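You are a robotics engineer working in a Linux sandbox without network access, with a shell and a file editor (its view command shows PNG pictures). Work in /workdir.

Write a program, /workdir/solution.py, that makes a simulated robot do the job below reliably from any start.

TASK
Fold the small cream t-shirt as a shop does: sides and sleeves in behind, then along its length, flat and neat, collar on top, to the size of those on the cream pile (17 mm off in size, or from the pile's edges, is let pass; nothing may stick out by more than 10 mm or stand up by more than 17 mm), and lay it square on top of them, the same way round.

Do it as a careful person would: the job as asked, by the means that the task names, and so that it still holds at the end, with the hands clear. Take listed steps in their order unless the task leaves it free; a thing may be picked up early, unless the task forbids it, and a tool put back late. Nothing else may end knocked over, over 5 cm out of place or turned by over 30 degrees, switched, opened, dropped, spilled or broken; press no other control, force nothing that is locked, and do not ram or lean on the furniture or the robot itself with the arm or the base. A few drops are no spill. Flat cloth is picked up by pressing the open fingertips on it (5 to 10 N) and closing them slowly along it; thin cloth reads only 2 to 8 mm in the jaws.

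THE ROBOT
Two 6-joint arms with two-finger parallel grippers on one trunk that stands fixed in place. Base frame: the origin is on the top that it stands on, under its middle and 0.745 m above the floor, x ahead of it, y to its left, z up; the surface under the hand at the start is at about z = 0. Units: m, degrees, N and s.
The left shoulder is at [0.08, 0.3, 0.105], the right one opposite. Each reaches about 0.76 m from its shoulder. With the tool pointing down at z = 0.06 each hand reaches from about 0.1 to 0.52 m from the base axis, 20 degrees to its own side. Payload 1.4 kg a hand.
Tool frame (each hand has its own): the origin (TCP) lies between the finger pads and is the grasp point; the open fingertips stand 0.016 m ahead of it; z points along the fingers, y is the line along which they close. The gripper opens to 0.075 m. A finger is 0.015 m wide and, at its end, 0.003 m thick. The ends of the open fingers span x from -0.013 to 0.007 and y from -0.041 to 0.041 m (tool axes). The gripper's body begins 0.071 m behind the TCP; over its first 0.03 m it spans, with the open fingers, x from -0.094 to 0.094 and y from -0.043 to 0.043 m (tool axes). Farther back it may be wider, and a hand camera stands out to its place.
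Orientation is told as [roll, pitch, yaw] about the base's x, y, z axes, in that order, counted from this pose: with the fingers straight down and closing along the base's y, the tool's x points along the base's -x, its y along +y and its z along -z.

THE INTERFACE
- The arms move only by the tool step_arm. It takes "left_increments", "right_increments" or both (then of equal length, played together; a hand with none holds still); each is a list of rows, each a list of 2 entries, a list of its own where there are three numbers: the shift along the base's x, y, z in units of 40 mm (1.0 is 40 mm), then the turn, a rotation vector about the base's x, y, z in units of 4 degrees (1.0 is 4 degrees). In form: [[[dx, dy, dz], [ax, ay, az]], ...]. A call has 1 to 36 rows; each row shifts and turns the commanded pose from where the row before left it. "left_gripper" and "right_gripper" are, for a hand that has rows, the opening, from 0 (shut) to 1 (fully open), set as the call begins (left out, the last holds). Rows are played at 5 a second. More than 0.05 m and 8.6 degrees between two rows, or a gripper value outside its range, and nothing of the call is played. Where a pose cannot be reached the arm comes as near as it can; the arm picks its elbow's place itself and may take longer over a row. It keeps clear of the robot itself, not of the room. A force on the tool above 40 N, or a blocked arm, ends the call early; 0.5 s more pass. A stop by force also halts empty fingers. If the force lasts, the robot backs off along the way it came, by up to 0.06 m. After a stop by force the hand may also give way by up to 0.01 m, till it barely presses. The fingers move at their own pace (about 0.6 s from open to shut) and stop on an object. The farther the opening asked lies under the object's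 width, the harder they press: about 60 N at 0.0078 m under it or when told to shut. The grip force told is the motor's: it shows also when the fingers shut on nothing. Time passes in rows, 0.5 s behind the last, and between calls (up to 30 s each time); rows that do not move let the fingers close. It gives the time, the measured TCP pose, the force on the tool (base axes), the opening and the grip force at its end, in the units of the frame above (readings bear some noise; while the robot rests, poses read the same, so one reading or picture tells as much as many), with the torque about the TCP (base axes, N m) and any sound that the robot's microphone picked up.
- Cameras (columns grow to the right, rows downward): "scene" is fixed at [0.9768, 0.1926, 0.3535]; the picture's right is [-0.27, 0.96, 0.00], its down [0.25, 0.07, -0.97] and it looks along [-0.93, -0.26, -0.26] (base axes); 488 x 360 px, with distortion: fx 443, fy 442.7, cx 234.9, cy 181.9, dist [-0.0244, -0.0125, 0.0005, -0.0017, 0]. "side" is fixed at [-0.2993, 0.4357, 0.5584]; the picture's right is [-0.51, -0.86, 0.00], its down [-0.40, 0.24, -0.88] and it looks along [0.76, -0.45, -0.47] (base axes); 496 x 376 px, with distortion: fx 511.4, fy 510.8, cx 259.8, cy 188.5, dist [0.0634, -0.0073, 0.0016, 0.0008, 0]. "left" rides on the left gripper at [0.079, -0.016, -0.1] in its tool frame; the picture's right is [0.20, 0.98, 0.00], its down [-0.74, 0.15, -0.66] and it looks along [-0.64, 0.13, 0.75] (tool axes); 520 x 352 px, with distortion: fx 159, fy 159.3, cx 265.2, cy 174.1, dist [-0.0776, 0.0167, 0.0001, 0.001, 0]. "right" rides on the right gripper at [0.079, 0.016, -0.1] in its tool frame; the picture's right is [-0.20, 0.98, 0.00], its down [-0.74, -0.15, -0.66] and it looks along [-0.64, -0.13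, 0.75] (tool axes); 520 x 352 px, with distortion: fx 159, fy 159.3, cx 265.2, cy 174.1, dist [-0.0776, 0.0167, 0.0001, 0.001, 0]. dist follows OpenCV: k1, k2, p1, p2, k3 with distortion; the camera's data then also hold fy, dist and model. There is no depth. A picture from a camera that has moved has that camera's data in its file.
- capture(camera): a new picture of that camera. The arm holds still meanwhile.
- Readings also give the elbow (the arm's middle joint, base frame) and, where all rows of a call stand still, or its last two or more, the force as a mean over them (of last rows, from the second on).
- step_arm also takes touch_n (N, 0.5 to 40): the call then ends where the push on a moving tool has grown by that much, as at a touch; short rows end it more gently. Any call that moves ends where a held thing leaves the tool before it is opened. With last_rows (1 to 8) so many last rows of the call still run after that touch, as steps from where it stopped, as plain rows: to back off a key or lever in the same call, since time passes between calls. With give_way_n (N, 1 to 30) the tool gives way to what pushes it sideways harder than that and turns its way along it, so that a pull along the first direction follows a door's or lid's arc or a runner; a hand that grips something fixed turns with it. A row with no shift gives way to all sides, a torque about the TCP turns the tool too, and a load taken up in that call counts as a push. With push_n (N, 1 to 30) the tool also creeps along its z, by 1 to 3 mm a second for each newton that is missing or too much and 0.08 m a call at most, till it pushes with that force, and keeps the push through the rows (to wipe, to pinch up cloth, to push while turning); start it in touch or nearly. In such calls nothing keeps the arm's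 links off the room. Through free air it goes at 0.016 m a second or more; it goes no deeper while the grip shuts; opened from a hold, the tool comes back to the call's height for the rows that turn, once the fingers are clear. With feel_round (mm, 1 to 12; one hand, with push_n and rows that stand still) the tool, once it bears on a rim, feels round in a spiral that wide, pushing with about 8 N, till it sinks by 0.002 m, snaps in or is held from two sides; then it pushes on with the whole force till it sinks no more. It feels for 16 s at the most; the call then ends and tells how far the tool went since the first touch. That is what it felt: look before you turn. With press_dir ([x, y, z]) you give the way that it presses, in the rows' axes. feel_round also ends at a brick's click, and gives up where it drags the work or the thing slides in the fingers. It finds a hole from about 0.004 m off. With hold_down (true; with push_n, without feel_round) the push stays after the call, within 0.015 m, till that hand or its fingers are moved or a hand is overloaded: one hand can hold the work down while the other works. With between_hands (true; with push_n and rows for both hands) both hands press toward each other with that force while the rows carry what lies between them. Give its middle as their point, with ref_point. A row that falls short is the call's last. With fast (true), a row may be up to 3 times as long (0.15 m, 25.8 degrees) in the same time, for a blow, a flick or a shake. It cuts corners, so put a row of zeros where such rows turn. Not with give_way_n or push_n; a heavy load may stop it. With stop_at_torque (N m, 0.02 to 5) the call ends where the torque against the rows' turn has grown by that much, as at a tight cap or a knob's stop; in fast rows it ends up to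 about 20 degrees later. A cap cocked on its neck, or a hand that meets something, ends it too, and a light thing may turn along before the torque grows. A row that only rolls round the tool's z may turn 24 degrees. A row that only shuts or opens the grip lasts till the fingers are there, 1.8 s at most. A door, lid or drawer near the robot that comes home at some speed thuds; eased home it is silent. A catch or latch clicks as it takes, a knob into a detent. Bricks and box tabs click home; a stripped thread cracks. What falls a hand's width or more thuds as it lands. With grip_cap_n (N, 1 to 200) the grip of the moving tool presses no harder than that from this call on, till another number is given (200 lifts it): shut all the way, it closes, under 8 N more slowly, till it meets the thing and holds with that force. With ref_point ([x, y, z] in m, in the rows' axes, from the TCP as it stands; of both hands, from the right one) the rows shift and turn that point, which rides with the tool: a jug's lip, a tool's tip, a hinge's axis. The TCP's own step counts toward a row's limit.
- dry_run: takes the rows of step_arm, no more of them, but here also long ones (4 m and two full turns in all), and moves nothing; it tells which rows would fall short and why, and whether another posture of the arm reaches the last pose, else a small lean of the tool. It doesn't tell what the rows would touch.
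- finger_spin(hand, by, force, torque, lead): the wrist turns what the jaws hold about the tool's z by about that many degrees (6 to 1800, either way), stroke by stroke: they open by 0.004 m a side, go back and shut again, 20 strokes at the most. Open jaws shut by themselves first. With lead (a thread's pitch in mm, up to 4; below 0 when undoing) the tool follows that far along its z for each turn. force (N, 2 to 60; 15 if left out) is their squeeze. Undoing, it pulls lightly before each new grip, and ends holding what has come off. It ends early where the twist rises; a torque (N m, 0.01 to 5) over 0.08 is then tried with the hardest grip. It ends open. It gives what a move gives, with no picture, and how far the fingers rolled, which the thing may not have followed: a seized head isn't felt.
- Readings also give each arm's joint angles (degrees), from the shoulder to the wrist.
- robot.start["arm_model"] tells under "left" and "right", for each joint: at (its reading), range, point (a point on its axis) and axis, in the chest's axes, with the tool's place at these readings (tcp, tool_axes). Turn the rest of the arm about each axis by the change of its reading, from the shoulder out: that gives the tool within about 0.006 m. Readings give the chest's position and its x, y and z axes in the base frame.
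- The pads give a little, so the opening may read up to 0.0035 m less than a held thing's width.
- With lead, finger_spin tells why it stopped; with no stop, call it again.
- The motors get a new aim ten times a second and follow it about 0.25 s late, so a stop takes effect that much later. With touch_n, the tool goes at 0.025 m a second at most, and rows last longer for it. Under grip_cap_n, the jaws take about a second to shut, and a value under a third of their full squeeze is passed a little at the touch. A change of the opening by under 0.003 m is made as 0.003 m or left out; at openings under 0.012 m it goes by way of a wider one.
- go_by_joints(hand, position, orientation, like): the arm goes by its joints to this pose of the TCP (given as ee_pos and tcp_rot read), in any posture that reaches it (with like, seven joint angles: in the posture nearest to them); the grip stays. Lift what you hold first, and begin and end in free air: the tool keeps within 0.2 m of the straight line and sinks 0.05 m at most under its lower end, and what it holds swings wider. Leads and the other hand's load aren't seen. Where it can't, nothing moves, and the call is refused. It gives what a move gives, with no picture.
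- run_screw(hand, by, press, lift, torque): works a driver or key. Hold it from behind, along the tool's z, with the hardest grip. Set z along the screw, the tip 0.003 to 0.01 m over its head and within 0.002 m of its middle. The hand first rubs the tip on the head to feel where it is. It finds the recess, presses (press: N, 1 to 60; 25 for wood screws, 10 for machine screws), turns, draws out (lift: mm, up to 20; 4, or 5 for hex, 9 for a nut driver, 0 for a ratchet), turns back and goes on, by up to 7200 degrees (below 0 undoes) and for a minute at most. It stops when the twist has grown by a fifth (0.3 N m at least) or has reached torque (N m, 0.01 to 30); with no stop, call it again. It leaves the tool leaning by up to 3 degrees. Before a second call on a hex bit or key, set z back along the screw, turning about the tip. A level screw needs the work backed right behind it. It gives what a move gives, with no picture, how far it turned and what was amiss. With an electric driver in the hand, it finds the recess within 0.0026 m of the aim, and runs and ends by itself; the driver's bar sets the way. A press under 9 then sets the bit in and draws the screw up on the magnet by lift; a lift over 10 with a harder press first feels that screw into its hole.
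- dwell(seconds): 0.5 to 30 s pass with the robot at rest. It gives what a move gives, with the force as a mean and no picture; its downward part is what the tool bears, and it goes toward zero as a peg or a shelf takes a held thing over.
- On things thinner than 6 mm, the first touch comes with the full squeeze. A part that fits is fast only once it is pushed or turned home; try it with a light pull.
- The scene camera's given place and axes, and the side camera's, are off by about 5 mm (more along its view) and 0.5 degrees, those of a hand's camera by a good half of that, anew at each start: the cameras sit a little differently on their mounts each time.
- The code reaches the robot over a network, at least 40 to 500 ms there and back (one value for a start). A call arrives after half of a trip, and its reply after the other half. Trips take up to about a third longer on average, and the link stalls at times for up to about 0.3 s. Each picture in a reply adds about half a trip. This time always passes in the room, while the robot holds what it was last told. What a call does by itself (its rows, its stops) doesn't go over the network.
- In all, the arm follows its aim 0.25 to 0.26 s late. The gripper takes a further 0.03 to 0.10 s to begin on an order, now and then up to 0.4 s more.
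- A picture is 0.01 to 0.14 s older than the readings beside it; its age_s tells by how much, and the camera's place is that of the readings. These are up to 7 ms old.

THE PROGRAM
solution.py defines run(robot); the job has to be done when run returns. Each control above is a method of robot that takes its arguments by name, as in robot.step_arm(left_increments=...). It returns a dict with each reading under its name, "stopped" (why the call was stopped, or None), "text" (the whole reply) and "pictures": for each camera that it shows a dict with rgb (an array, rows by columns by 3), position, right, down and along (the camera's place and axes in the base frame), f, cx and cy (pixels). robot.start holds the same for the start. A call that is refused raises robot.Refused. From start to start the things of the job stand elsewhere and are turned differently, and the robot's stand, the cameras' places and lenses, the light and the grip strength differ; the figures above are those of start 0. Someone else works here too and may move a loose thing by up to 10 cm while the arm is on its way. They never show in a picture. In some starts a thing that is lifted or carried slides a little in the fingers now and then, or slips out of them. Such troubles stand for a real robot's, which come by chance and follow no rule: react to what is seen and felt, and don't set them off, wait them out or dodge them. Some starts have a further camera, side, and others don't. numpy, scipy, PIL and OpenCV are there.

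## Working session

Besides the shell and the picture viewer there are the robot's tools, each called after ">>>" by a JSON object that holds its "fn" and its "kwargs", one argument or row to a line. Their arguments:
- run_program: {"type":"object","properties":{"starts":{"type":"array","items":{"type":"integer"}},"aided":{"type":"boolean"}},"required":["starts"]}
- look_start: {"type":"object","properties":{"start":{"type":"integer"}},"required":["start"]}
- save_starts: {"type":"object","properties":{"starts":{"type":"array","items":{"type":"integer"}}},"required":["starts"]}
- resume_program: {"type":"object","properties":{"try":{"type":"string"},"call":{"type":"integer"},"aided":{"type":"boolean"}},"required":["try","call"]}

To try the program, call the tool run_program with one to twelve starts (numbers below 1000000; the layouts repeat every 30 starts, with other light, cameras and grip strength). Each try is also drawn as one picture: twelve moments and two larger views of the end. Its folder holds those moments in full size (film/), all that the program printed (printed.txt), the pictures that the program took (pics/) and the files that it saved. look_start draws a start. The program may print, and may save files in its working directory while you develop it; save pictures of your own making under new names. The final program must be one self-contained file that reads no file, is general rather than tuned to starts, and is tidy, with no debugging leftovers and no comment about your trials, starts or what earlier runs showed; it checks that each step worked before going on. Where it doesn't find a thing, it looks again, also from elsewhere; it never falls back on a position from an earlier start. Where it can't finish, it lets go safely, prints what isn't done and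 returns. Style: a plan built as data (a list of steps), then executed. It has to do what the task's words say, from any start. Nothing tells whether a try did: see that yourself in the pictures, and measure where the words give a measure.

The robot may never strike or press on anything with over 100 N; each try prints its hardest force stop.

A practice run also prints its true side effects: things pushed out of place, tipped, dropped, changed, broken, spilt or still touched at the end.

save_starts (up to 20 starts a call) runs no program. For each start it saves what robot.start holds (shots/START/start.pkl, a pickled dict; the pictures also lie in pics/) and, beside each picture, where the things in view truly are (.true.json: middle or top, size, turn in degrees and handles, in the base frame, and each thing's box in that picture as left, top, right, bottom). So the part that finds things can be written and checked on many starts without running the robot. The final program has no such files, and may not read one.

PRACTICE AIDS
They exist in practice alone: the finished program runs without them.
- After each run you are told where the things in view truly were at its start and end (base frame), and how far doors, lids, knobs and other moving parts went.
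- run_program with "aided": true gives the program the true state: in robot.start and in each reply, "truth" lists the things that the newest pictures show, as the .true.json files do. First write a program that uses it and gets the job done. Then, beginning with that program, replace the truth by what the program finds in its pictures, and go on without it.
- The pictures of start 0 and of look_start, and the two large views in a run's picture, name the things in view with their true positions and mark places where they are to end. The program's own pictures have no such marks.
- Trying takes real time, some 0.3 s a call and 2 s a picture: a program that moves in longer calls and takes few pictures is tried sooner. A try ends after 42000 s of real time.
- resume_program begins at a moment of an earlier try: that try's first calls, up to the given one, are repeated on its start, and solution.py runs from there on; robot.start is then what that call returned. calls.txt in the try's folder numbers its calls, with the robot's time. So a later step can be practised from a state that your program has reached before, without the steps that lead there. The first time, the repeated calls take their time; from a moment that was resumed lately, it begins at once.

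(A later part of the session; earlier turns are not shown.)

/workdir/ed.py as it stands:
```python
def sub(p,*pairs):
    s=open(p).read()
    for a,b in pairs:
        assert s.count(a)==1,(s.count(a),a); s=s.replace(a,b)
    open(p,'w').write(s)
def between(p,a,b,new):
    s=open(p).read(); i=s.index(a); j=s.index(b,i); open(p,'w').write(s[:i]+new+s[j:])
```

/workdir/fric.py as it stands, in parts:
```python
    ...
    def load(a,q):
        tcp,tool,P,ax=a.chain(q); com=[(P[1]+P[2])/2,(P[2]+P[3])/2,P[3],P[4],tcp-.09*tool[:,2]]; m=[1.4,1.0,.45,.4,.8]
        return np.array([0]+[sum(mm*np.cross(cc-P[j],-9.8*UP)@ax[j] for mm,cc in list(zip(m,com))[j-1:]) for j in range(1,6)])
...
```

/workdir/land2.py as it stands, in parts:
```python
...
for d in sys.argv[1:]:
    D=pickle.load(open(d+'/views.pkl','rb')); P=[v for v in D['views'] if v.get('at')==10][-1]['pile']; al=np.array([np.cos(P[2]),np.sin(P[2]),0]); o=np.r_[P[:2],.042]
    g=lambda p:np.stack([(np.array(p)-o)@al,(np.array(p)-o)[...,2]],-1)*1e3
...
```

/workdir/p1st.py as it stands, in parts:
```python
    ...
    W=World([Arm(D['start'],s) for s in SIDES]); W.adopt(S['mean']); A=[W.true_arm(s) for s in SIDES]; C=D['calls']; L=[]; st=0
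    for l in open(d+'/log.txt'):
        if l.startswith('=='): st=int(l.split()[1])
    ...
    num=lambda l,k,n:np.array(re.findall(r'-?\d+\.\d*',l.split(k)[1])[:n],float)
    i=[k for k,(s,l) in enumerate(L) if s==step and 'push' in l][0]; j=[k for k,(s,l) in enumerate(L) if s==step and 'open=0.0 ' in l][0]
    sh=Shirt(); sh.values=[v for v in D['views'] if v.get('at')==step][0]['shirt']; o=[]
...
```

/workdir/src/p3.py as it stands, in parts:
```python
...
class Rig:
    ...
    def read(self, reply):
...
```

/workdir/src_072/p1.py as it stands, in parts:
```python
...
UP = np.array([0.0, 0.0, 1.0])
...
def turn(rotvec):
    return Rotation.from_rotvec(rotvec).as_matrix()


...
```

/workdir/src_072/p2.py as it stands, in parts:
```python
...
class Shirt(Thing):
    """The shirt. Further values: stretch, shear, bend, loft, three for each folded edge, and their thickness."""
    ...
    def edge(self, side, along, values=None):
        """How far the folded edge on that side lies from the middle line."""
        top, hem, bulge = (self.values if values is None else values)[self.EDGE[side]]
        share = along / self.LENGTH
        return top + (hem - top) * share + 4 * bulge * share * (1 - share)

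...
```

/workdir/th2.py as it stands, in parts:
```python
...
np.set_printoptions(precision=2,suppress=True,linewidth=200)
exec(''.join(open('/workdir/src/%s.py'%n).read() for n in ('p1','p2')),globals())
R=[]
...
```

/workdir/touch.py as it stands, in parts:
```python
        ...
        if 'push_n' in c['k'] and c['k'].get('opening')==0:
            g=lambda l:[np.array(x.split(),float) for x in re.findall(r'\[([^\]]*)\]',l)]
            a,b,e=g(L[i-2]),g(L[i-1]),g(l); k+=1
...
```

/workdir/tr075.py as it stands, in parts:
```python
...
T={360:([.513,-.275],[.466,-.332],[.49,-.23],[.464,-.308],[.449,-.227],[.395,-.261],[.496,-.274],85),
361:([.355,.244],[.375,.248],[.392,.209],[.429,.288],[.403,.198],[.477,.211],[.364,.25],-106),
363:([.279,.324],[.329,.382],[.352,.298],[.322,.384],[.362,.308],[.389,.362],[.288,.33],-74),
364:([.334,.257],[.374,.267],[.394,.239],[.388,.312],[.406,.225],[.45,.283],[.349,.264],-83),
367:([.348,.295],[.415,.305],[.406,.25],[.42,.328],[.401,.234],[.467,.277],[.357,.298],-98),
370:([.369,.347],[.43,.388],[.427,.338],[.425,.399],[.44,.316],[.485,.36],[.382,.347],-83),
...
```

```bash
cd /workdir && export OMP_NUM_THREADS=1 OPENBLAS_NUM_THREADS=1 && cat > rect075.py <<'EOF'
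# the two last hand views laid out in the true pile's frame by the read camera places, 2 px per mm
import sys,glob,json,cv2,numpy as np
from tr075 import T
rows=[]
for s in map(int,sys.argv[2:]):
    t=T[s]; a=np.radians(t[-1]+270); al=np.array([np.cos(a),np.sin(a),0]); ac=np.array([-al[1],al[0],0]); o=np.r_[t[6],.048]; ims=[]
    for f in sorted(glob.glob('runs/075_start%d/pics/*.json'%s))[-2:]:
        p=json.load(open(f)); g=(np.arange(540)-270)/1800; X,Y=np.meshgrid(g,g); P=o+X[...,None]*ac+Y[...,None]*al
        l=(P-p['position'])@np.array([p['right'],p['down'],p['along']]).T; u=l[...,:2]/np.maximum(l[...,2:],1e-3); r=np.minimum((u**2).sum(-1,keepdims=True),6); u=(u*(1+p['dist'][0]*r+p['dist'][1]*r*r)*[p['f'],p['fy']]+[p['cx'],p['cy']]).astype(np.float32)
        im=cv2.remap(cv2.imread(f[:-4]+'png'),u[...,0],u[...,1],cv2.INTER_CUBIC); im=np.clip(im*(240/np.percentile(im,98)),0,255).astype(np.uint8); cv2.putText(im,str(s),(4,16),0,.5,(255,255,0),1)
        n=(np.r_[t[5],.048]-o); cv2.circle(im,(int(270+1800*n@ac),int(270+1800*n@al)),4,(0,0,255),1); cv2.rectangle(im,(100,64),(440,476),(255,255,0),1); ims.append(im)
    rows.append(np.vstack(ims))
cv2.imwrite(sys.argv[1],np.hstack(rows),[1,90])
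EOF
python rect075.py v/e.jpg 371 388 375
```

```text
(no output)
```

View /workdir/v/e.jpg

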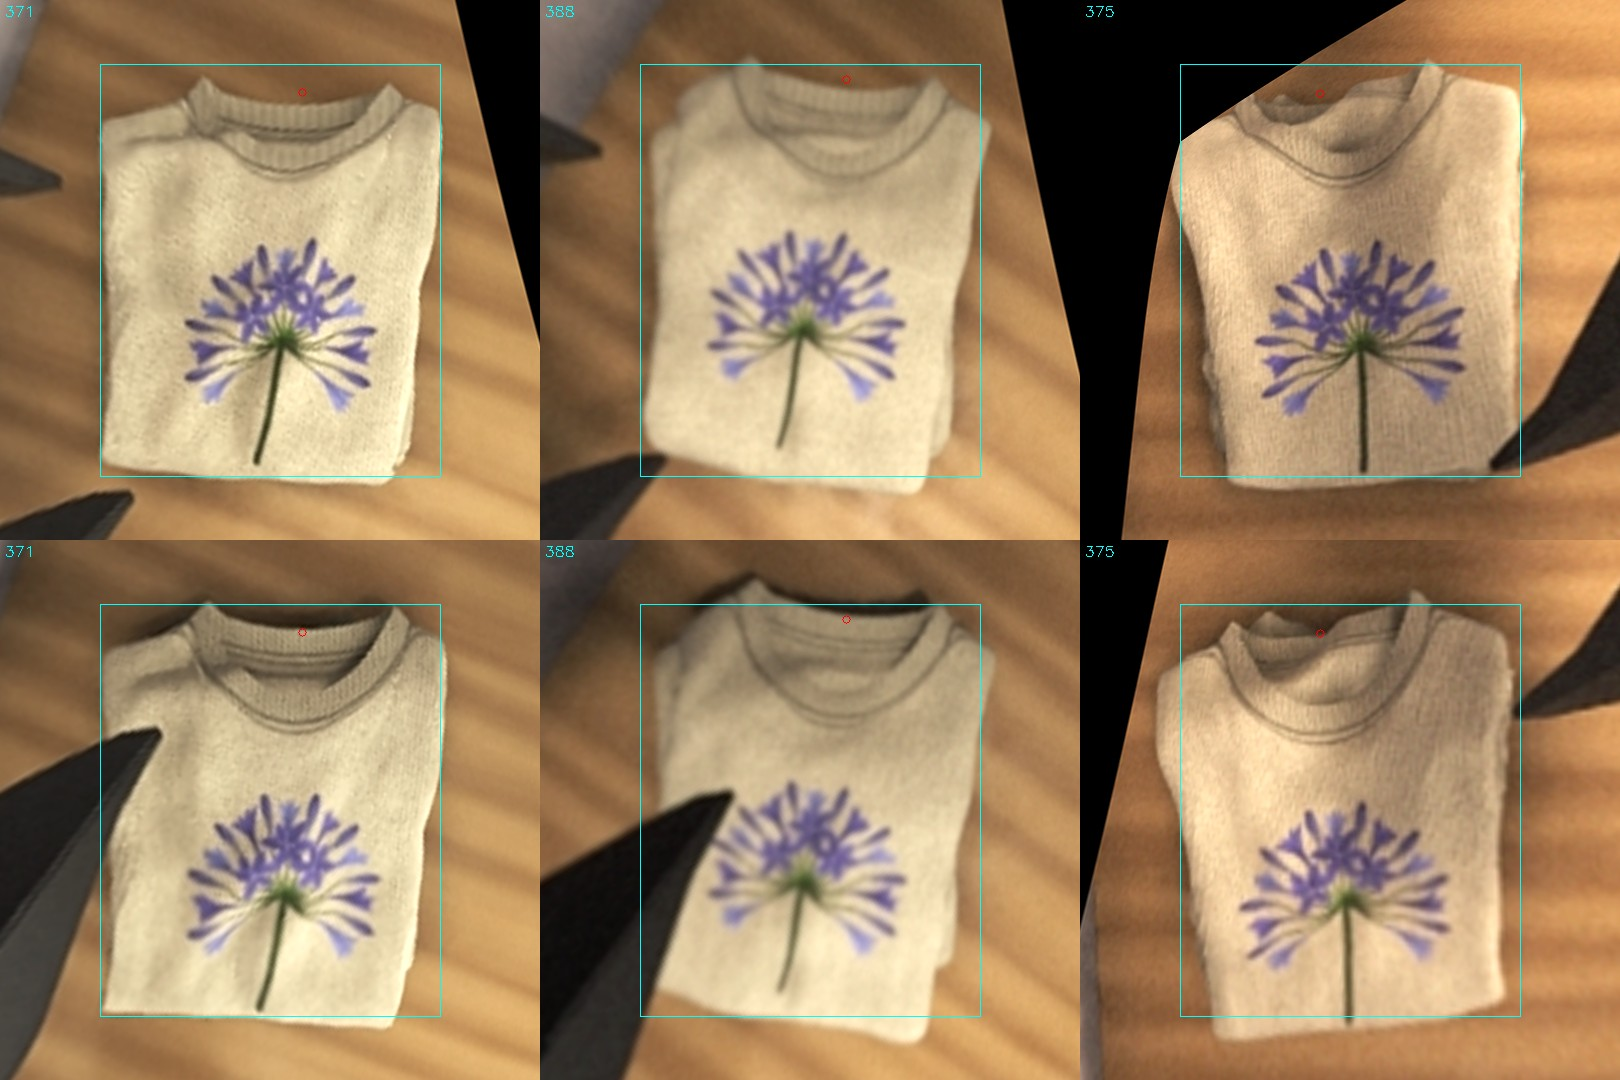

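```bash
cd /workdir && export OMP_NUM_THREADS=1 OPENBLAS_NUM_THREADS=1 && cat > rot3.py <<'EOF'
import pickle,sys,numpy as np
np.set_printoptions(precision=1,suppress=True,linewidth=200)
exec(''.join(open('/workdir/src/%s.py'%n).read() for n in ('p1','p2')),globals())
R=[]
for d in sys.argv[1:]:
    try: D=pickle.load(open(d+'/views.pkl','rb'))
    except Exception: continue
    at=lambda s:[v for v in D['views'] if v.get('at')==s]
    P=[x for n,tag,t in D['truth'] for x in t if x['name'].startswith('folded') and x['centre'][2]>.02]; X=[x for n,tag,t in D['truth'] if tag=='end' for x in t if 'neck' in x]
    if not (P and X and at(12) and at(4)): continue
    P,x=P[-1],X[-1]; a=np.radians(P['yaw']+270); al=np.array([np.cos(a),np.sin(a),0]); M=np.array([np.cross([0,0,1],al),al]); g=lambda p:(np.array(p)-P['centre'])@M.T*1e3
    c=g(x['corners']); c=c[np.lexsort((c[:,0]>0,c[:,1]>0))]; ax=c[2:].mean(0)-c[:2].mean(0); fe=c[3]-c[2]; S=Shirt(); S.values=at(4)[-1]['shirt']; w=lambda l:1e3*(S.edge(1,l)+S.edge(-1,l)); v=at(12)[-1]['packet']; v8=at(8)[-1]['packet']
    r=[np.degrees(np.arctan2(ax[0],ax[1])),-np.degrees(np.arctan2(fe[1],fe[0])),-np.degrees((v[2]-a+np.pi)%(2*np.pi)-np.pi),g(x['neck'])[0],c[2,0],c[3,0],w(.04),w(.222),w(.405),172+2e3*v8[6],172+2e3*v[6],al[0]>0]; R.append(r)
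    print(d[5:].replace('_start','s'),'L%2d'%(int(d.split('start')[1])%30),'%3.0f %4.0f %4.0f'%(P['centre'][0]*1e3,P['centre'][1]*1e3,P['yaw']),'axis %4.1f fold %4.1f fit %4.1f neck %3.0f foldcorners %3.0f %3.0f | strip %3.0f %3.0f %3.0f | foldw %3.0f %3.0f'%tuple(r[:-1]))
R=np.array(R,float)
for k in (0,1): print(R[R[:,-1]==k].mean(0),R[R[:,-1]==k].std(0))
EOF
python rot3.py runs/05[89]* runs/06[0-7]* runs/070* 2>&1 | sort -k2,3 | tail -62; python rect075.py v/a.jpg 360 361 363 364 367; python rect075.py v/b.jpg 370 377 379 380 388; python -c "
import cv2,numpy as np; cv2.imwrite('v/e.jpg',cv2.resize(np.vstack([cv2.imread('v/a.jpg')[:540],cv2.imread('v/b.jpg')[:540]]),None,fx=.66,fy=.66,interpolation=cv2.INTER_AREA))"
```

```text
[  0.2   0.6  -0.7  -0.3 -82.8  81.3 182.8 169.1 161.9 167.6 170.2   1. ] [3.8 4.2 2.2 7.5 9.1 7.7 3.6 5.1 6.3 4.9 6.1 0. ]
[ -1.4  -2.    0.7   8.4 -81.   78.8 177.8 164.8 159.8 162.  166.6   0. ] [3.3 4.3 2.1 9.1 6.4 9.2 3.7 3.4 4.8 5.4 6.6 0. ]
061s150 L 0 495 -273   85 axis -1.1 fold  0.4 fit -0.8 neck  12 foldcorners -78  83 | strip 185 167 166 | foldw 164 167
065s180 L 0 494 -272   84 axis  3.1 fold  6.9 fit  0.8 neck -19 foldcorners -105  76 | strip 187 187 187 | foldw 182 189
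066s210 L 0 495 -274   85 axis -2.8 fold -3.1 fit  1.0 neck   2 foldcorners -85  78 | strip 178 163 158 | foldw 166 172
066s240 L 0 495 -273   85 axis -2.7 fold -2.0 fit  2.3 neck   6 foldcorners -97  83 | strip 191 177 167 | foldw 178 180
067s270 L 0 496 -275   85 axis 13.7 fold  4.3 fit -3.0 neck   3 foldcorners -54 104 | strip 190 167 150 | foldw 177 179
065s181 L 1 364  249 -106 axis -1.3 fold -2.9 fit  2.2 neck  13 foldcorners -84  76 | strip 176 165 169 | foldw 159 167
061s152 L 2 336 -307   69 axis  1.6 fold  4.1 fit -1.4 neck   1 foldcorners -77  95 | strip 182 168 156 | foldw 169 172
065s182 L 2 337 -304   70 axis -0.8 fold  0.8 fit  0.6 neck -13 foldcorners -84  77 | strip 180 166 162 | foldw 168 174
066s212 L 2 337 -307   70 axis  2.5 fold -1.9 fit -1.6 neck  -1 foldcorners -78  83 | strip 184 164 162 | foldw 162 168
066s242 L 2 337 -306   69 axis -0.7 fold  4.5 fit -1.4 neck   2 foldcorners -77  88 | strip 183 171 165 | foldw 168 170
067s272 L 2 336 -308   69 axis  2.3 fold  5.4 fit -4.1 neck  -7 foldcorners -79  88 | strip 183 172 162 | foldw 172 167
070s302 L 2 337 -308   69 axis -4.9 fold -5.7 fit  3.6 neck  12 foldcorners -88  74 | strip 177 165 161 | foldw 165 160
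067s273 L 3 288  330  -74 axis  3.4 fold  7.9 fit -2.3 neck   6 foldcorners -70  89 | strip 173 162 161 | foldw 157 160
067s274 L 4 349  264  -83 axis  0.1 fold -4.5 fit  0.1 neck   8 foldcorners -78  85 | strip 180 169 167 | foldw 170 171
061s156 L 6 252  230  -81 axis  0.4 fold -0.5 fit -1.3 neck   5 foldcorners -82  92 | strip 180 167 159 | foldw 167 179
061s157 L 7 358  298  -99 axis -0.7 fold  1.4 fit -0.5 neck   2 foldcorners -76  84 | strip 178 166 156 | foldw 167 173
070s308 L 8 303  349  -94 axis  1.6 fold  1.1 fit -2.7 neck  -5 foldcorners -78  81 | strip 177 165 159 | foldw 160 159
065s190 L10 382  347  -83 axis -1.2 fold -1.5 fit  0.8 neck  11 foldcorners -77  80 | strip 174 164 162 | foldw 155 164
061s161 L11 400  329  -69 axis -8.1 fold -10.1 fit  5.3 neck  21 foldcorners -95  56 | strip 186 164 152 | foldw 156 157
065s191 L11 401  330  -70 axis -5.7 fold -6.0 fit  2.3 neck   9 foldcorners -87  60 | strip 172 160 161 | foldw 154 160
065s192 L12 374 -371   98 axis  1.8 fold  2.2 fit -3.5 neck  -9 foldcorners -87  82 | strip 182 176 173 | foldw 174 175
061s162 L12 375 -371   99 axis -3.1 fold -3.7 fit  1.7 neck   6 foldcorners -87  76 | strip 190 173 162 | foldw 169 171
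067s282 L12 375 -373   98 axis  5.6 fold  6.1 fit -5.4 neck  -2 foldcorners -70  93 | strip 182 174 165 | foldw 170 163
066s222 L12 376 -373   99 axis  1.3 fold -5.0 fit -0.8 neck -10 foldcorners -88  82 | strip 182 171 160 | foldw 163 164
061s164 L14 277  236  -93 axis -0.9 fold -4.1 fit  0.6 neck   5 foldcorners -81  80 | strip 181 169 161 | foldw 166 173
061s165 L15 403 -364   84 axis -3.0 fold -2.8 fit -0.4 neck  -3 foldcorners -92  77 | strip 180 165 164 | foldw 165 167
065s195 L15 404 -362   85 axis -1.4 fold  4.6 fit -2.0 neck  -6 foldcorners -86  70 | strip 179 168 162 | foldw 166 166
066s225 L15 404 -365   84 axis -1.6 fold -1.8 fit  0.2 neck   2 foldcorners -80  81 | strip 183 164 157 | foldw 162 168
066s255 L15 404 -365   84 axis -4.9 fold -4.0 fit  1.6 neck   3 foldcorners -92  68 | strip 184 168 161 | foldw 163 166
067s285 L15 404 -365   84 axis -4.3 fold -4.3 fit  2.9 neck  10 foldcorners -89  72 | strip 179 165 164 | foldw 164 160
070s316 L16 279  221  -94 axis  3.0 fold  4.0 fit -0.7 neck   5 foldcorners -72  84 | strip 175 162 161 | foldw 164 160
065s197 L17 302  280  -58 axis -0.9 fold -0.8 fit  1.0 neck   4 foldcorners -76  84 | strip 172 158 154 | foldw 161 166
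065s199 L19 267  276 -103 axis  2.0 fold -0.0 fit -0.1 neck   9 foldcorners -81  83 | strip 178 164 151 | foldw 156 165
061s170 L20 467 -206   74 axis -4.9 fold -7.3 fit  1.6 neck  12 foldcorners -93  78 | strip 185 170 156 | foldw 167 172
065s200 L20 467 -206   74 axis  0.3 fold  4.1 fit -1.8 neck   3 foldcorners -80  85 | strip 182 170 159 | foldw 161 173
066s230 L20 467 -205   75 axis  1.9 fold  1.0 fit -0.9 neck   0 foldcorners -80  82 | strip 180 171 162 | foldw 169 175
067s290 L20 467 -205   74 axis -1.4 fold -1.9 fit  0.1 neck  -7 foldcorners -84  73 | strip 177 163 155 | foldw 167 163
061s172 L22 400  285 -109 axis -3.7 fold -5.7 fit  1.0 neck  -7 foldcorners -90  72 | strip 183 171 163 | foldw 172 179
061s178 L28 354  350  -56 axis -6.9 fold -4.3 fit  3.4 neck  31 foldcorners -83  78 | strip 178 163 161 | foldw 160 165
065s208 L28 355  348  -56 axis -3.5 fold -5.9 fit  3.0 neck  17 foldcorners -86  76 | strip 181 168 159 | foldw 167 166
066s239 L29 471 -245   66 axis  2.1 fold  0.7 fit -1.9 neck  -4 foldcorners -80  79 | strip 184 172 161 | foldw 170 172
067s299 L29 471 -246   66 axis  4.0 fold  8.0 fit -3.8 neck   2 foldcorners -74  87 | strip 186 168 161 | foldw 167 166
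058s119 L29 472 -243   67 axis  1.0 fold  2.8 fit -0.5 neck  -7 foldcorners -83  78 | strip 182 166 161 | foldw 165 172
061s179 L29 472 -244   67 axis -1.7 fold -1.4 fit  0.6 neck   8 foldcorners -82  87 | strip 185 169 159 | foldw 166 173
065s209 L29 472 -243   66 axis  2.7 fold  6.8 fit -3.8 neck  -3 foldcorners -76  78 | strip 179 163 159 | foldw 162 168
```

View /workdir/v/e.jpg

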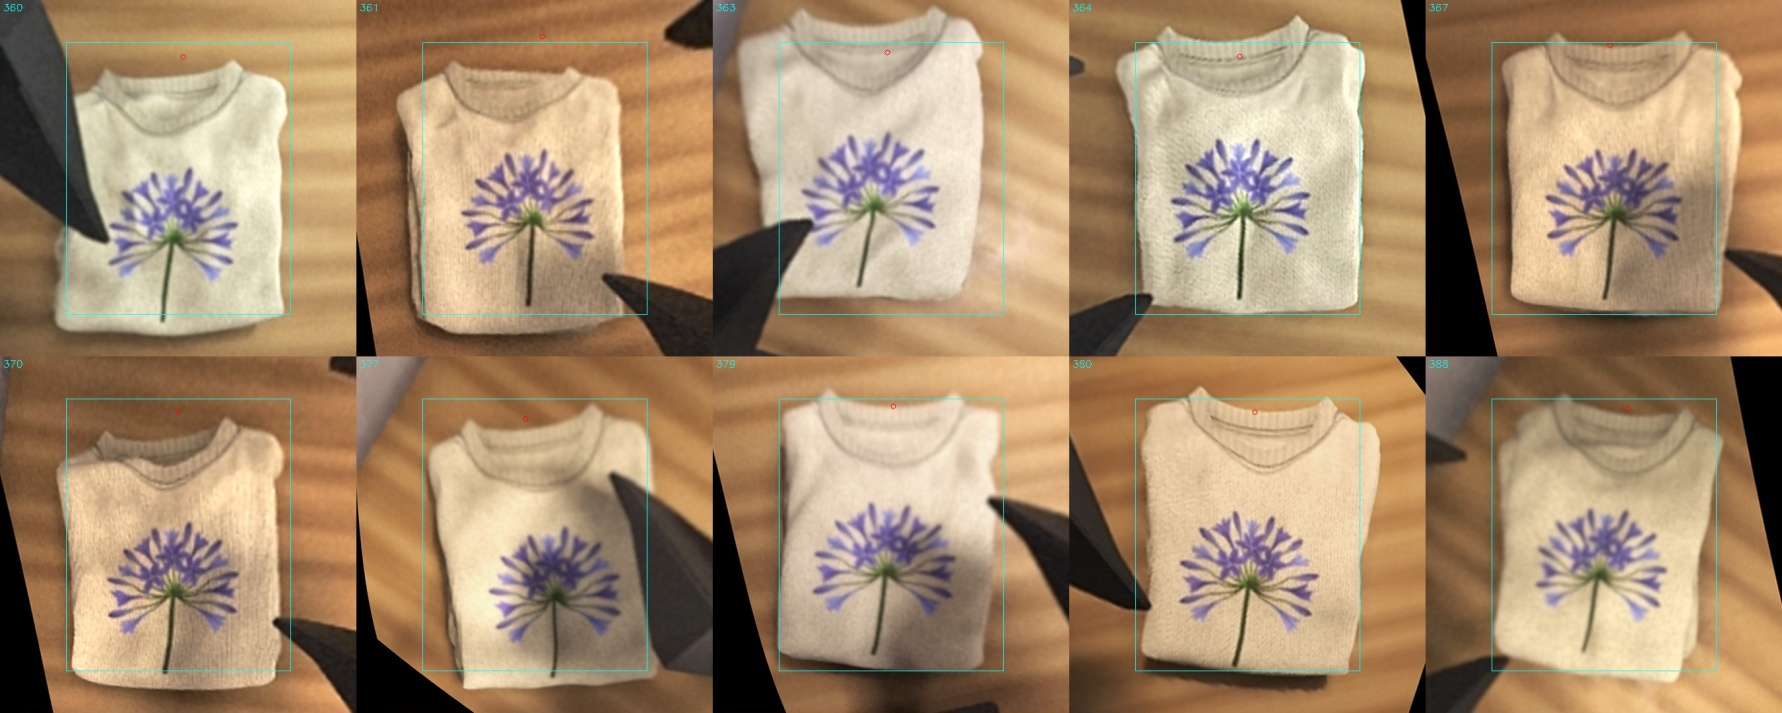

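```bash
cd /workdir && export OMP_NUM_THREADS=1 OPENBLAS_NUM_THREADS=1 && cat > rot4.py <<'EOF'
import pickle,sys,re,numpy as np
np.set_printoptions(precision=2,suppress=True,linewidth=200)
exec(''.join(open('/workdir/src/%s.py'%n).read() for n in ('p1','p2')),globals())
R=[]
for d in sys.argv[1:]:
    try: D=pickle.load(open(d+'/views.pkl','rb'))
    except Exception: continue
    at=lambda s:[v for v in D['views'] if v.get('at')==s]
    P=[x for n,tag,t in D['truth'] for x in t if x['name'].startswith('folded') and x['centre'][2]>.02]; T=[(n,tag,x) for n,tag,t in D['truth'] for x in t if 'neck' in x]
    if not (P and T and at(12) and at(10)): continue
    P=P[-1]; a=np.radians(P['yaw']+270)
    def frame(a): al=np.array([np.cos(a),np.sin(a),0]); return np.array([np.cross([0,0,1],al),al])
    def ang(x,a):
        g=lambda p:(np.array(p)-x['centre'])@frame(a).T; c=g(x['corners']); c=c[np.lexsort((c[:,0]>0,c[:,1]>0))]; ax=c[2:].mean(0)-c[:2].mean(0); fe=c[3]-c[2]+c[1]-c[0]
        return np.degrees(np.arctan2(ax[0],ax[1])-np.arctan2(fe[1],fe[0]))/2
    L=open(d+'/log.txt').read().split('== 10')[-1].split('== 11')[0].split('\n')
    tips=lambda l:np.array([[float(v) for v in m.split()] for m in re.findall(r'\[([^\]]*)\]',l.split('tips')[1])[:2]])/1e3
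    i0=[i for i,l in enumerate(L) if 'open=0.0 ' in l][0]; i1=[i for i,l in enumerate(L) if 'open=0.038' in l][0]
    t0=tips(L[i0+2]); t1=tips([l for l in L[:i1] if l.startswith('t')][-1]); a0=at(10)[-1]['packet'][2]
    def line(t,a): v=(t[0]-t[1])@frame(a).T; return -np.degrees(np.arctan(v[1]/v[0]))
    C=D['calls']; j1=[j for j,c in enumerate(C) if c['k'].get('opening')==.038][0]; j0=[j for j,c in enumerate(C[:j1]) if c['k'].get('opening')==0.0][-1]+2
    far=1 if P['centre'][1]>0 else 0; N=frame(a)[1,0]>0; s=np.sign(frame(a)[0,1]*P['centre'][1])
    def yaw(tool,a): x=frame(a)@tool[:,0]; return np.degrees(np.arctan(x[0]/x[1]))
    def sl(tool,a): return abs(frame(a)[1]@tool[:,2])
    def dyaw(k):
        Rr=turn(-a*UP)@C[j1]['pose0'][k][1]@C[j0]['pose1'][k][1].T@turn(a0*UP); return -np.degrees(np.arctan2(Rr[1,0]-Rr[0,1],Rr[0,0]+Rr[1,1]))
    n10=at(10)[0]['n']; before=[x for n,tag,x in T if n<n10][-1]; held=[x for n,tag,x in T if tag=='held'][-1]; gone=[x for n,tag,x in T if tag=='gone' and n>n10]
    foot=np.array([.06,-.3 if far else .3]); reach=np.linalg.norm(np.array(P['centre'][:2])-.21*s*frame(a)[0,:2]-foot)
    r=[reach*1e3,sl(C[j0]['pose1'][far][1],a0),sl(C[j1]['pose0'][far][1],a),sl(C[j0]['pose1'][1-far][1],a0),sl(C[j1]['pose0'][1-far][1],a),dyaw(far),dyaw(1-far),line(t0,a0),line(t1,a),ang(before,a0),ang(held,a),ang(gone[0],a),ang(gone[-1],a),ang(T[-1][2],a),N]; R.append(r)
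    print(d[5:].replace('_start','s'),'FN'[int(N)],'%+d L%2d'%(s,int(d.split('start')[1])%30),'reach %3.0f far %.2f>%.2f near %.2f>%.2f dyaw %4.1f %4.1f line %4.1f>%4.1f | before %4.1f held %4.1f gone %4.1f %4.1f end %4.1f'%tuple(r[:-1]))
R=np.array(R,float)
for k in (0,1): print('z z',R[R[:,-1]==k].mean(0),'\nz z',R[R[:,-1]==k].std(0),'\nz z',np.corrcoef(R[R[:,-1]==k][:,:-1].T)[-1])
EOF
python rot4.py runs/06[0-7]* runs/070* 2>&1 | sort -s -k2,2
```

```text
                               ~~~~~~~~~~~~~~~~~~~~~~~~~~~~~^^^^
  File "/workdir/rot4.py", line 27, in <module>
Traceback (most recent call last):
IndexError: list index out of range
```

```bash
cd /workdir && export OMP_NUM_THREADS=1 OPENBLAS_NUM_THREADS=1 && python - <<'EOF'
from ed import *
sub('rot4.py',("    n10=at(10)[0]['n'];","    if not [x for n,tag,x in T if n<at(10)[0]['n']] or not [x for n,tag,x in T if tag=='held'] or not [x for n,tag,x in T if tag=='gone']: continue\n    n10=at(10)[0]['n'];"))
EOF
python rot4.py runs/06[0-7]* runs/070* 2>&1 | sort -s -k2,2; cmp solution.py sol_075.py
```

```text
061s156 F -1 L 6 reach 393 far 0.24>0.21 near 0.07>0.05 dyaw  1.0  4.7 line  0.4> 1.1 | before  2.7 held -1.2 gone -1.0  2.0 end  0.5
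061s157 F -1 L 7 reach 472 far 0.11>0.17 near 0.02>0.03 dyaw -1.1  0.1 line  0.0>-0.4 | before  1.4 held -5.2 gone -4.9  3.9 end -0.0
061s161 F -1 L11 reach 600 far 0.28>0.13 near 0.02>0.11 dyaw 23.8  5.0 line  2.1>-1.5 | before  1.5 held -2.8 gone -14.0 -7.4 end -6.4
061s164 F -1 L14 reach 386 far 0.16>0.08 near 0.04>0.05 dyaw -0.3  3.9 line  1.8> 4.0 | before  0.7 held -7.8 gone -7.8 -0.4 end -0.1
061s172 F -1 L22 reach 472 far 0.16>0.17 near 0.03>0.05 dyaw  1.8  2.1 line -5.4>-9.2 | before -0.1 held -10.8 gone -11.8 -0.6 end -3.3
061s178 F -1 L28 reach 629 far 0.01>0.32 near 0.16>0.24 dyaw 19.4  6.4 line -4.9>-8.3 | before  0.3 held -6.8 gone -9.9 -8.0 end -5.7
065s181 F -1 L 1 reach 426 far 0.04>0.07 near 0.00>0.00 dyaw  2.5  3.1 line  8.4> 7.0 | before  5.6 held -1.6 gone -1.9 -1.6 end -0.6
065s190 F -1 L10 reach 560 far 0.33>0.12 near 0.05>0.03 dyaw 11.8  2.2 line -2.1>-5.8 | before  0.1 held -3.1 gone -2.9 -2.0 end -0.8
065s191 F -1 L11 reach 598 far 0.10>0.15 near 0.02>0.07 dyaw 13.5  3.3 line  1.8> 1.4 | before  2.6 held -10.3 gone -10.1 -4.8 end -3.9
065s197 F -1 L17 reach 535 far 0.06>0.11 near 0.02>0.02 dyaw  2.3  2.0 line  3.8> 1.5 | before  0.5 held -2.8 gone -2.3 -1.7 end -0.7
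065s199 F -1 L19 reach 404 far 0.05>0.02 near 0.09>0.11 dyaw  2.2  1.9 line -4.1>-2.0 | before  0.8 held -5.3 gone -5.3 -0.6 end  1.7
065s208 F -1 L28 reach 628 far 0.21>0.33 near 0.03>0.02 dyaw  6.7  3.4 line  3.1> 1.0 | before  0.3 held -4.8 gone -3.7 -3.1 end -3.6
067s273 F -1 L 3 reach 515 far 0.17>0.17 near 0.00>0.06 dyaw -0.4 -3.4 line  1.2>-0.7 | before -0.9 held  1.2 gone  0.9  3.6 end  4.1
067s274 F -1 L 4 reach 475 far 0.08>0.05 near 0.00>0.02 dyaw -1.5 -0.3 line  7.3> 8.6 | before -0.6 held  0.1 gone -4.6 -3.0 end  0.1
070s308 F -1 L 8 reach 495 far 0.26>0.28 near 0.04>0.07 dyaw -1.4  2.6 line  0.8> 1.5 | before -0.8 held  1.1 gone  0.8  2.3 end  2.5
070s316 F -1 L16 reach 373 far 0.17>0.16 near 0.10>0.02 dyaw  0.0  6.2 line  2.5> 5.2 | before  2.1 held  5.1 gone  0.6  8.7 end  4.3
061s150 N -1 L 0 reach 581 far 0.56>0.57 near 0.18>0.30 dyaw  2.9  5.5 line -6.7>-9.7 | before  0.8 held  4.9 gone -0.1 -0.3 end  0.7
061s152 N -1 L 2 reach 541 far 0.57>0.60 near 0.16>0.23 dyaw  0.8  1.5 line -4.0>-6.5 | before  0.3 held  1.0 gone  1.0  2.0 end  1.8
061s162 N -1 L12 reach 543 far 0.59>0.59 near 0.14>0.19 dyaw  3.4  1.6 line -6.6>-10.7 | before  0.6 held -3.7 gone -3.5 -2.5 end -2.7
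061s165 N -1 L15 reach 583 far 0.53>0.54 near 0.17>0.25 dyaw  1.5  2.5 line -4.8>-6.7 | before -0.1 held -8.6 gone -8.4 -2.7 end -2.0
061s170 N -1 L20 reach 556 far 0.58>0.62 near 0.15>0.20 dyaw  0.2 -0.1 line -9.2>-12.3 | before -0.6 held -4.5 gone -4.2 -4.3 end -4.3
061s179 N -1 L29 reach 606 far 0.59>0.60 near 0.17>0.27 dyaw  1.8  3.7 line -7.8>-11.6 | before -0.7 held -2.8 gone -1.9 -0.9 end -0.2
065s180 N -1 L 0 reach 583 far 0.56>0.55 near 0.19>0.26 dyaw  2.4  4.0 line -10.7>-13.7 | before  1.2 held  1.5 gone  2.6  2.5 end  3.7
065s182 N -1 L 2 reach 536 far 0.56>0.56 near 0.12>0.18 dyaw  1.7  1.8 line -6.7>-10.0 | before -1.6 held -2.9 gone -2.2 -2.3 end -0.6
065s192 N -1 L12 reach 544 far 0.55>0.55 near 0.14>0.10 dyaw  1.4 -2.6 line -7.9>-8.8 | before -1.1 held  1.8 gone  2.9  1.8 end  2.6
065s195 N -1 L15 reach 580 far 0.55>0.51 near 0.16>0.19 dyaw  2.8  2.2 line -6.4>-9.7 | before -1.0 held -6.1 gone -1.9 -1.6 end  0.3
065s200 N -1 L20 reach 556 far 0.57>0.59 near 0.16>0.16 dyaw -0.5 -1.6 line -8.6>-10.9 | before -0.7 held -2.8 gone -1.0  0.2 end  1.3
065s209 N -1 L29 reach 609 far 0.57>0.60 near 0.17>0.20 dyaw -0.9  0.8 line -8.9>-9.7 | before  0.0 held -0.6 gone -0.6  0.0 end  4.0
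066s210 N -1 L 0 reach 582 far 0.55>0.53 near 0.17>0.22 dyaw  2.8  3.5 line -8.0>-11.6 | before  1.1 held -5.5 gone -5.3 -0.8 end -3.0
066s212 N -1 L 2 reach 538 far 0.58>0.56 near 0.13>0.17 dyaw  2.0  1.5 line -7.8>-12.4 | before  1.2 held  1.3 gone  2.3  2.1 end  2.2
066s222 N -1 L12 reach 545 far 0.57>0.54 near 0.15>0.13 dyaw  3.1 -0.7 line -4.4>-7.9 | before  0.2 held -7.5 gone -4.0 -3.5 end  1.0
066s225 N -1 L15 reach 585 far 0.55>0.52 near 0.17>0.17 dyaw  2.3  1.3 line -5.5>-8.3 | before -1.5 held  5.1 gone  6.4  6.3 end -1.9
066s230 N -1 L20 reach 551 far 0.57>0.56 near 0.16>0.17 dyaw  1.4  0.7 line -8.7>-11.2 | before  0.3 held -0.4 gone  0.1  0.2 end  2.0
066s239 N -1 L29 reach 609 far 0.56>0.59 near 0.18>0.20 dyaw -1.0  0.9 line -8.1>-10.5 | before -0.4 held  0.6 gone  0.9  1.9 end  2.1
066s240 N -1 L 0 reach 581 far 0.57>0.53 near 0.17>0.22 dyaw  3.2  4.2 line -7.4>-11.3 | before  1.4 held -2.9 gone -1.5 -0.2 end -2.7
066s242 N -1 L 2 reach 541 far 0.56>0.54 near 0.14>0.17 dyaw  2.4  1.9 line -4.9>-9.2 | before  0.1 held  5.3 gone -0.8  1.4 end -0.2
066s255 N -1 L15 reach 585 far 0.53>0.50 near 0.15>0.16 dyaw  2.4  1.3 line -5.3>-7.5 | before -0.0 held -8.7 gone -7.1 -1.4 end -3.3
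067s270 N -1 L 0 reach 583 far 0.53>0.46 near 0.20>0.14 dyaw  2.3  1.4 line -5.7>-6.5 | before  2.8 held  2.9 gone  2.9  4.0 end  8.7
067s272 N -1 L 2 reach 541 far 0.56>0.40 near 0.12>0.03 dyaw  4.4 -1.4 line -5.5>-8.7 | before -0.7 held  1.9 gone  3.3  4.2 end  5.0
067s282 N -1 L12 reach 546 far 0.56>0.49 near 0.13>0.03 dyaw  1.5 -6.4 line -6.9>-6.5 | before -0.9 held  2.8 gone  5.3  6.8 end  7.2
067s285 N -1 L15 reach 585 far 0.54>0.41 near 0.14>0.04 dyaw  2.8 -3.6 line -4.6>-7.6 | before -0.3 held -2.8 gone -3.2 -1.4 end -3.8
067s290 N -1 L20 reach 555 far 0.58>0.49 near 0.14>0.06 dyaw  3.3 -0.2 line -9.9>-13.5 | before -1.9 held -7.1 gone -5.8 -2.6 end -1.0
067s299 N -1 L29 reach 610 far 0.57>0.48 near 0.17>0.03 dyaw  0.9 -1.0 line -8.5>-10.9 | before -0.8 held -1.7 gone -0.7  0.3 end  5.6
070s302 N -1 L 2 reach 542 far 0.56>0.43 near 0.11>0.01 dyaw  4.0 -0.2 line -7.2>-9.7 | before -0.4 held -4.7 gone -4.7 -4.7 end -5.0
z z [497.55   0.15   0.16   0.04   0.06   5.03   2.7    1.05   0.21   1.01  -3.43  -4.87  -0.8   -0.75   0.  ] 
z z [84.85  0.09  0.09  0.04  0.05  7.64  2.4   3.73  4.81  1.59  4.16  4.51  4.15  3.06  0.  ] 
z z [-0.7   0.06 -0.26 -0.08 -0.44 -0.8  -0.42  0.17  0.43 -0.1   0.66  0.83  0.87  1.  ]
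z z [567.67   0.56   0.53   0.16   0.16   1.97   0.8   -7.02  -9.78  -0.1   -1.58  -1.05   0.15   0.62   1.  ] 
z z [24.36  0.02  0.06  0.02  0.08  1.35  2.46  1.73  2.05  1.02  4.05  3.58  2.86  3.44  0.  ] 
z z [ 0.07 -0.   -0.1   0.27 -0.16 -0.27 -0.27 -0.12  0.19  0.2   0.53  0.67  0.67  1.  ]
```

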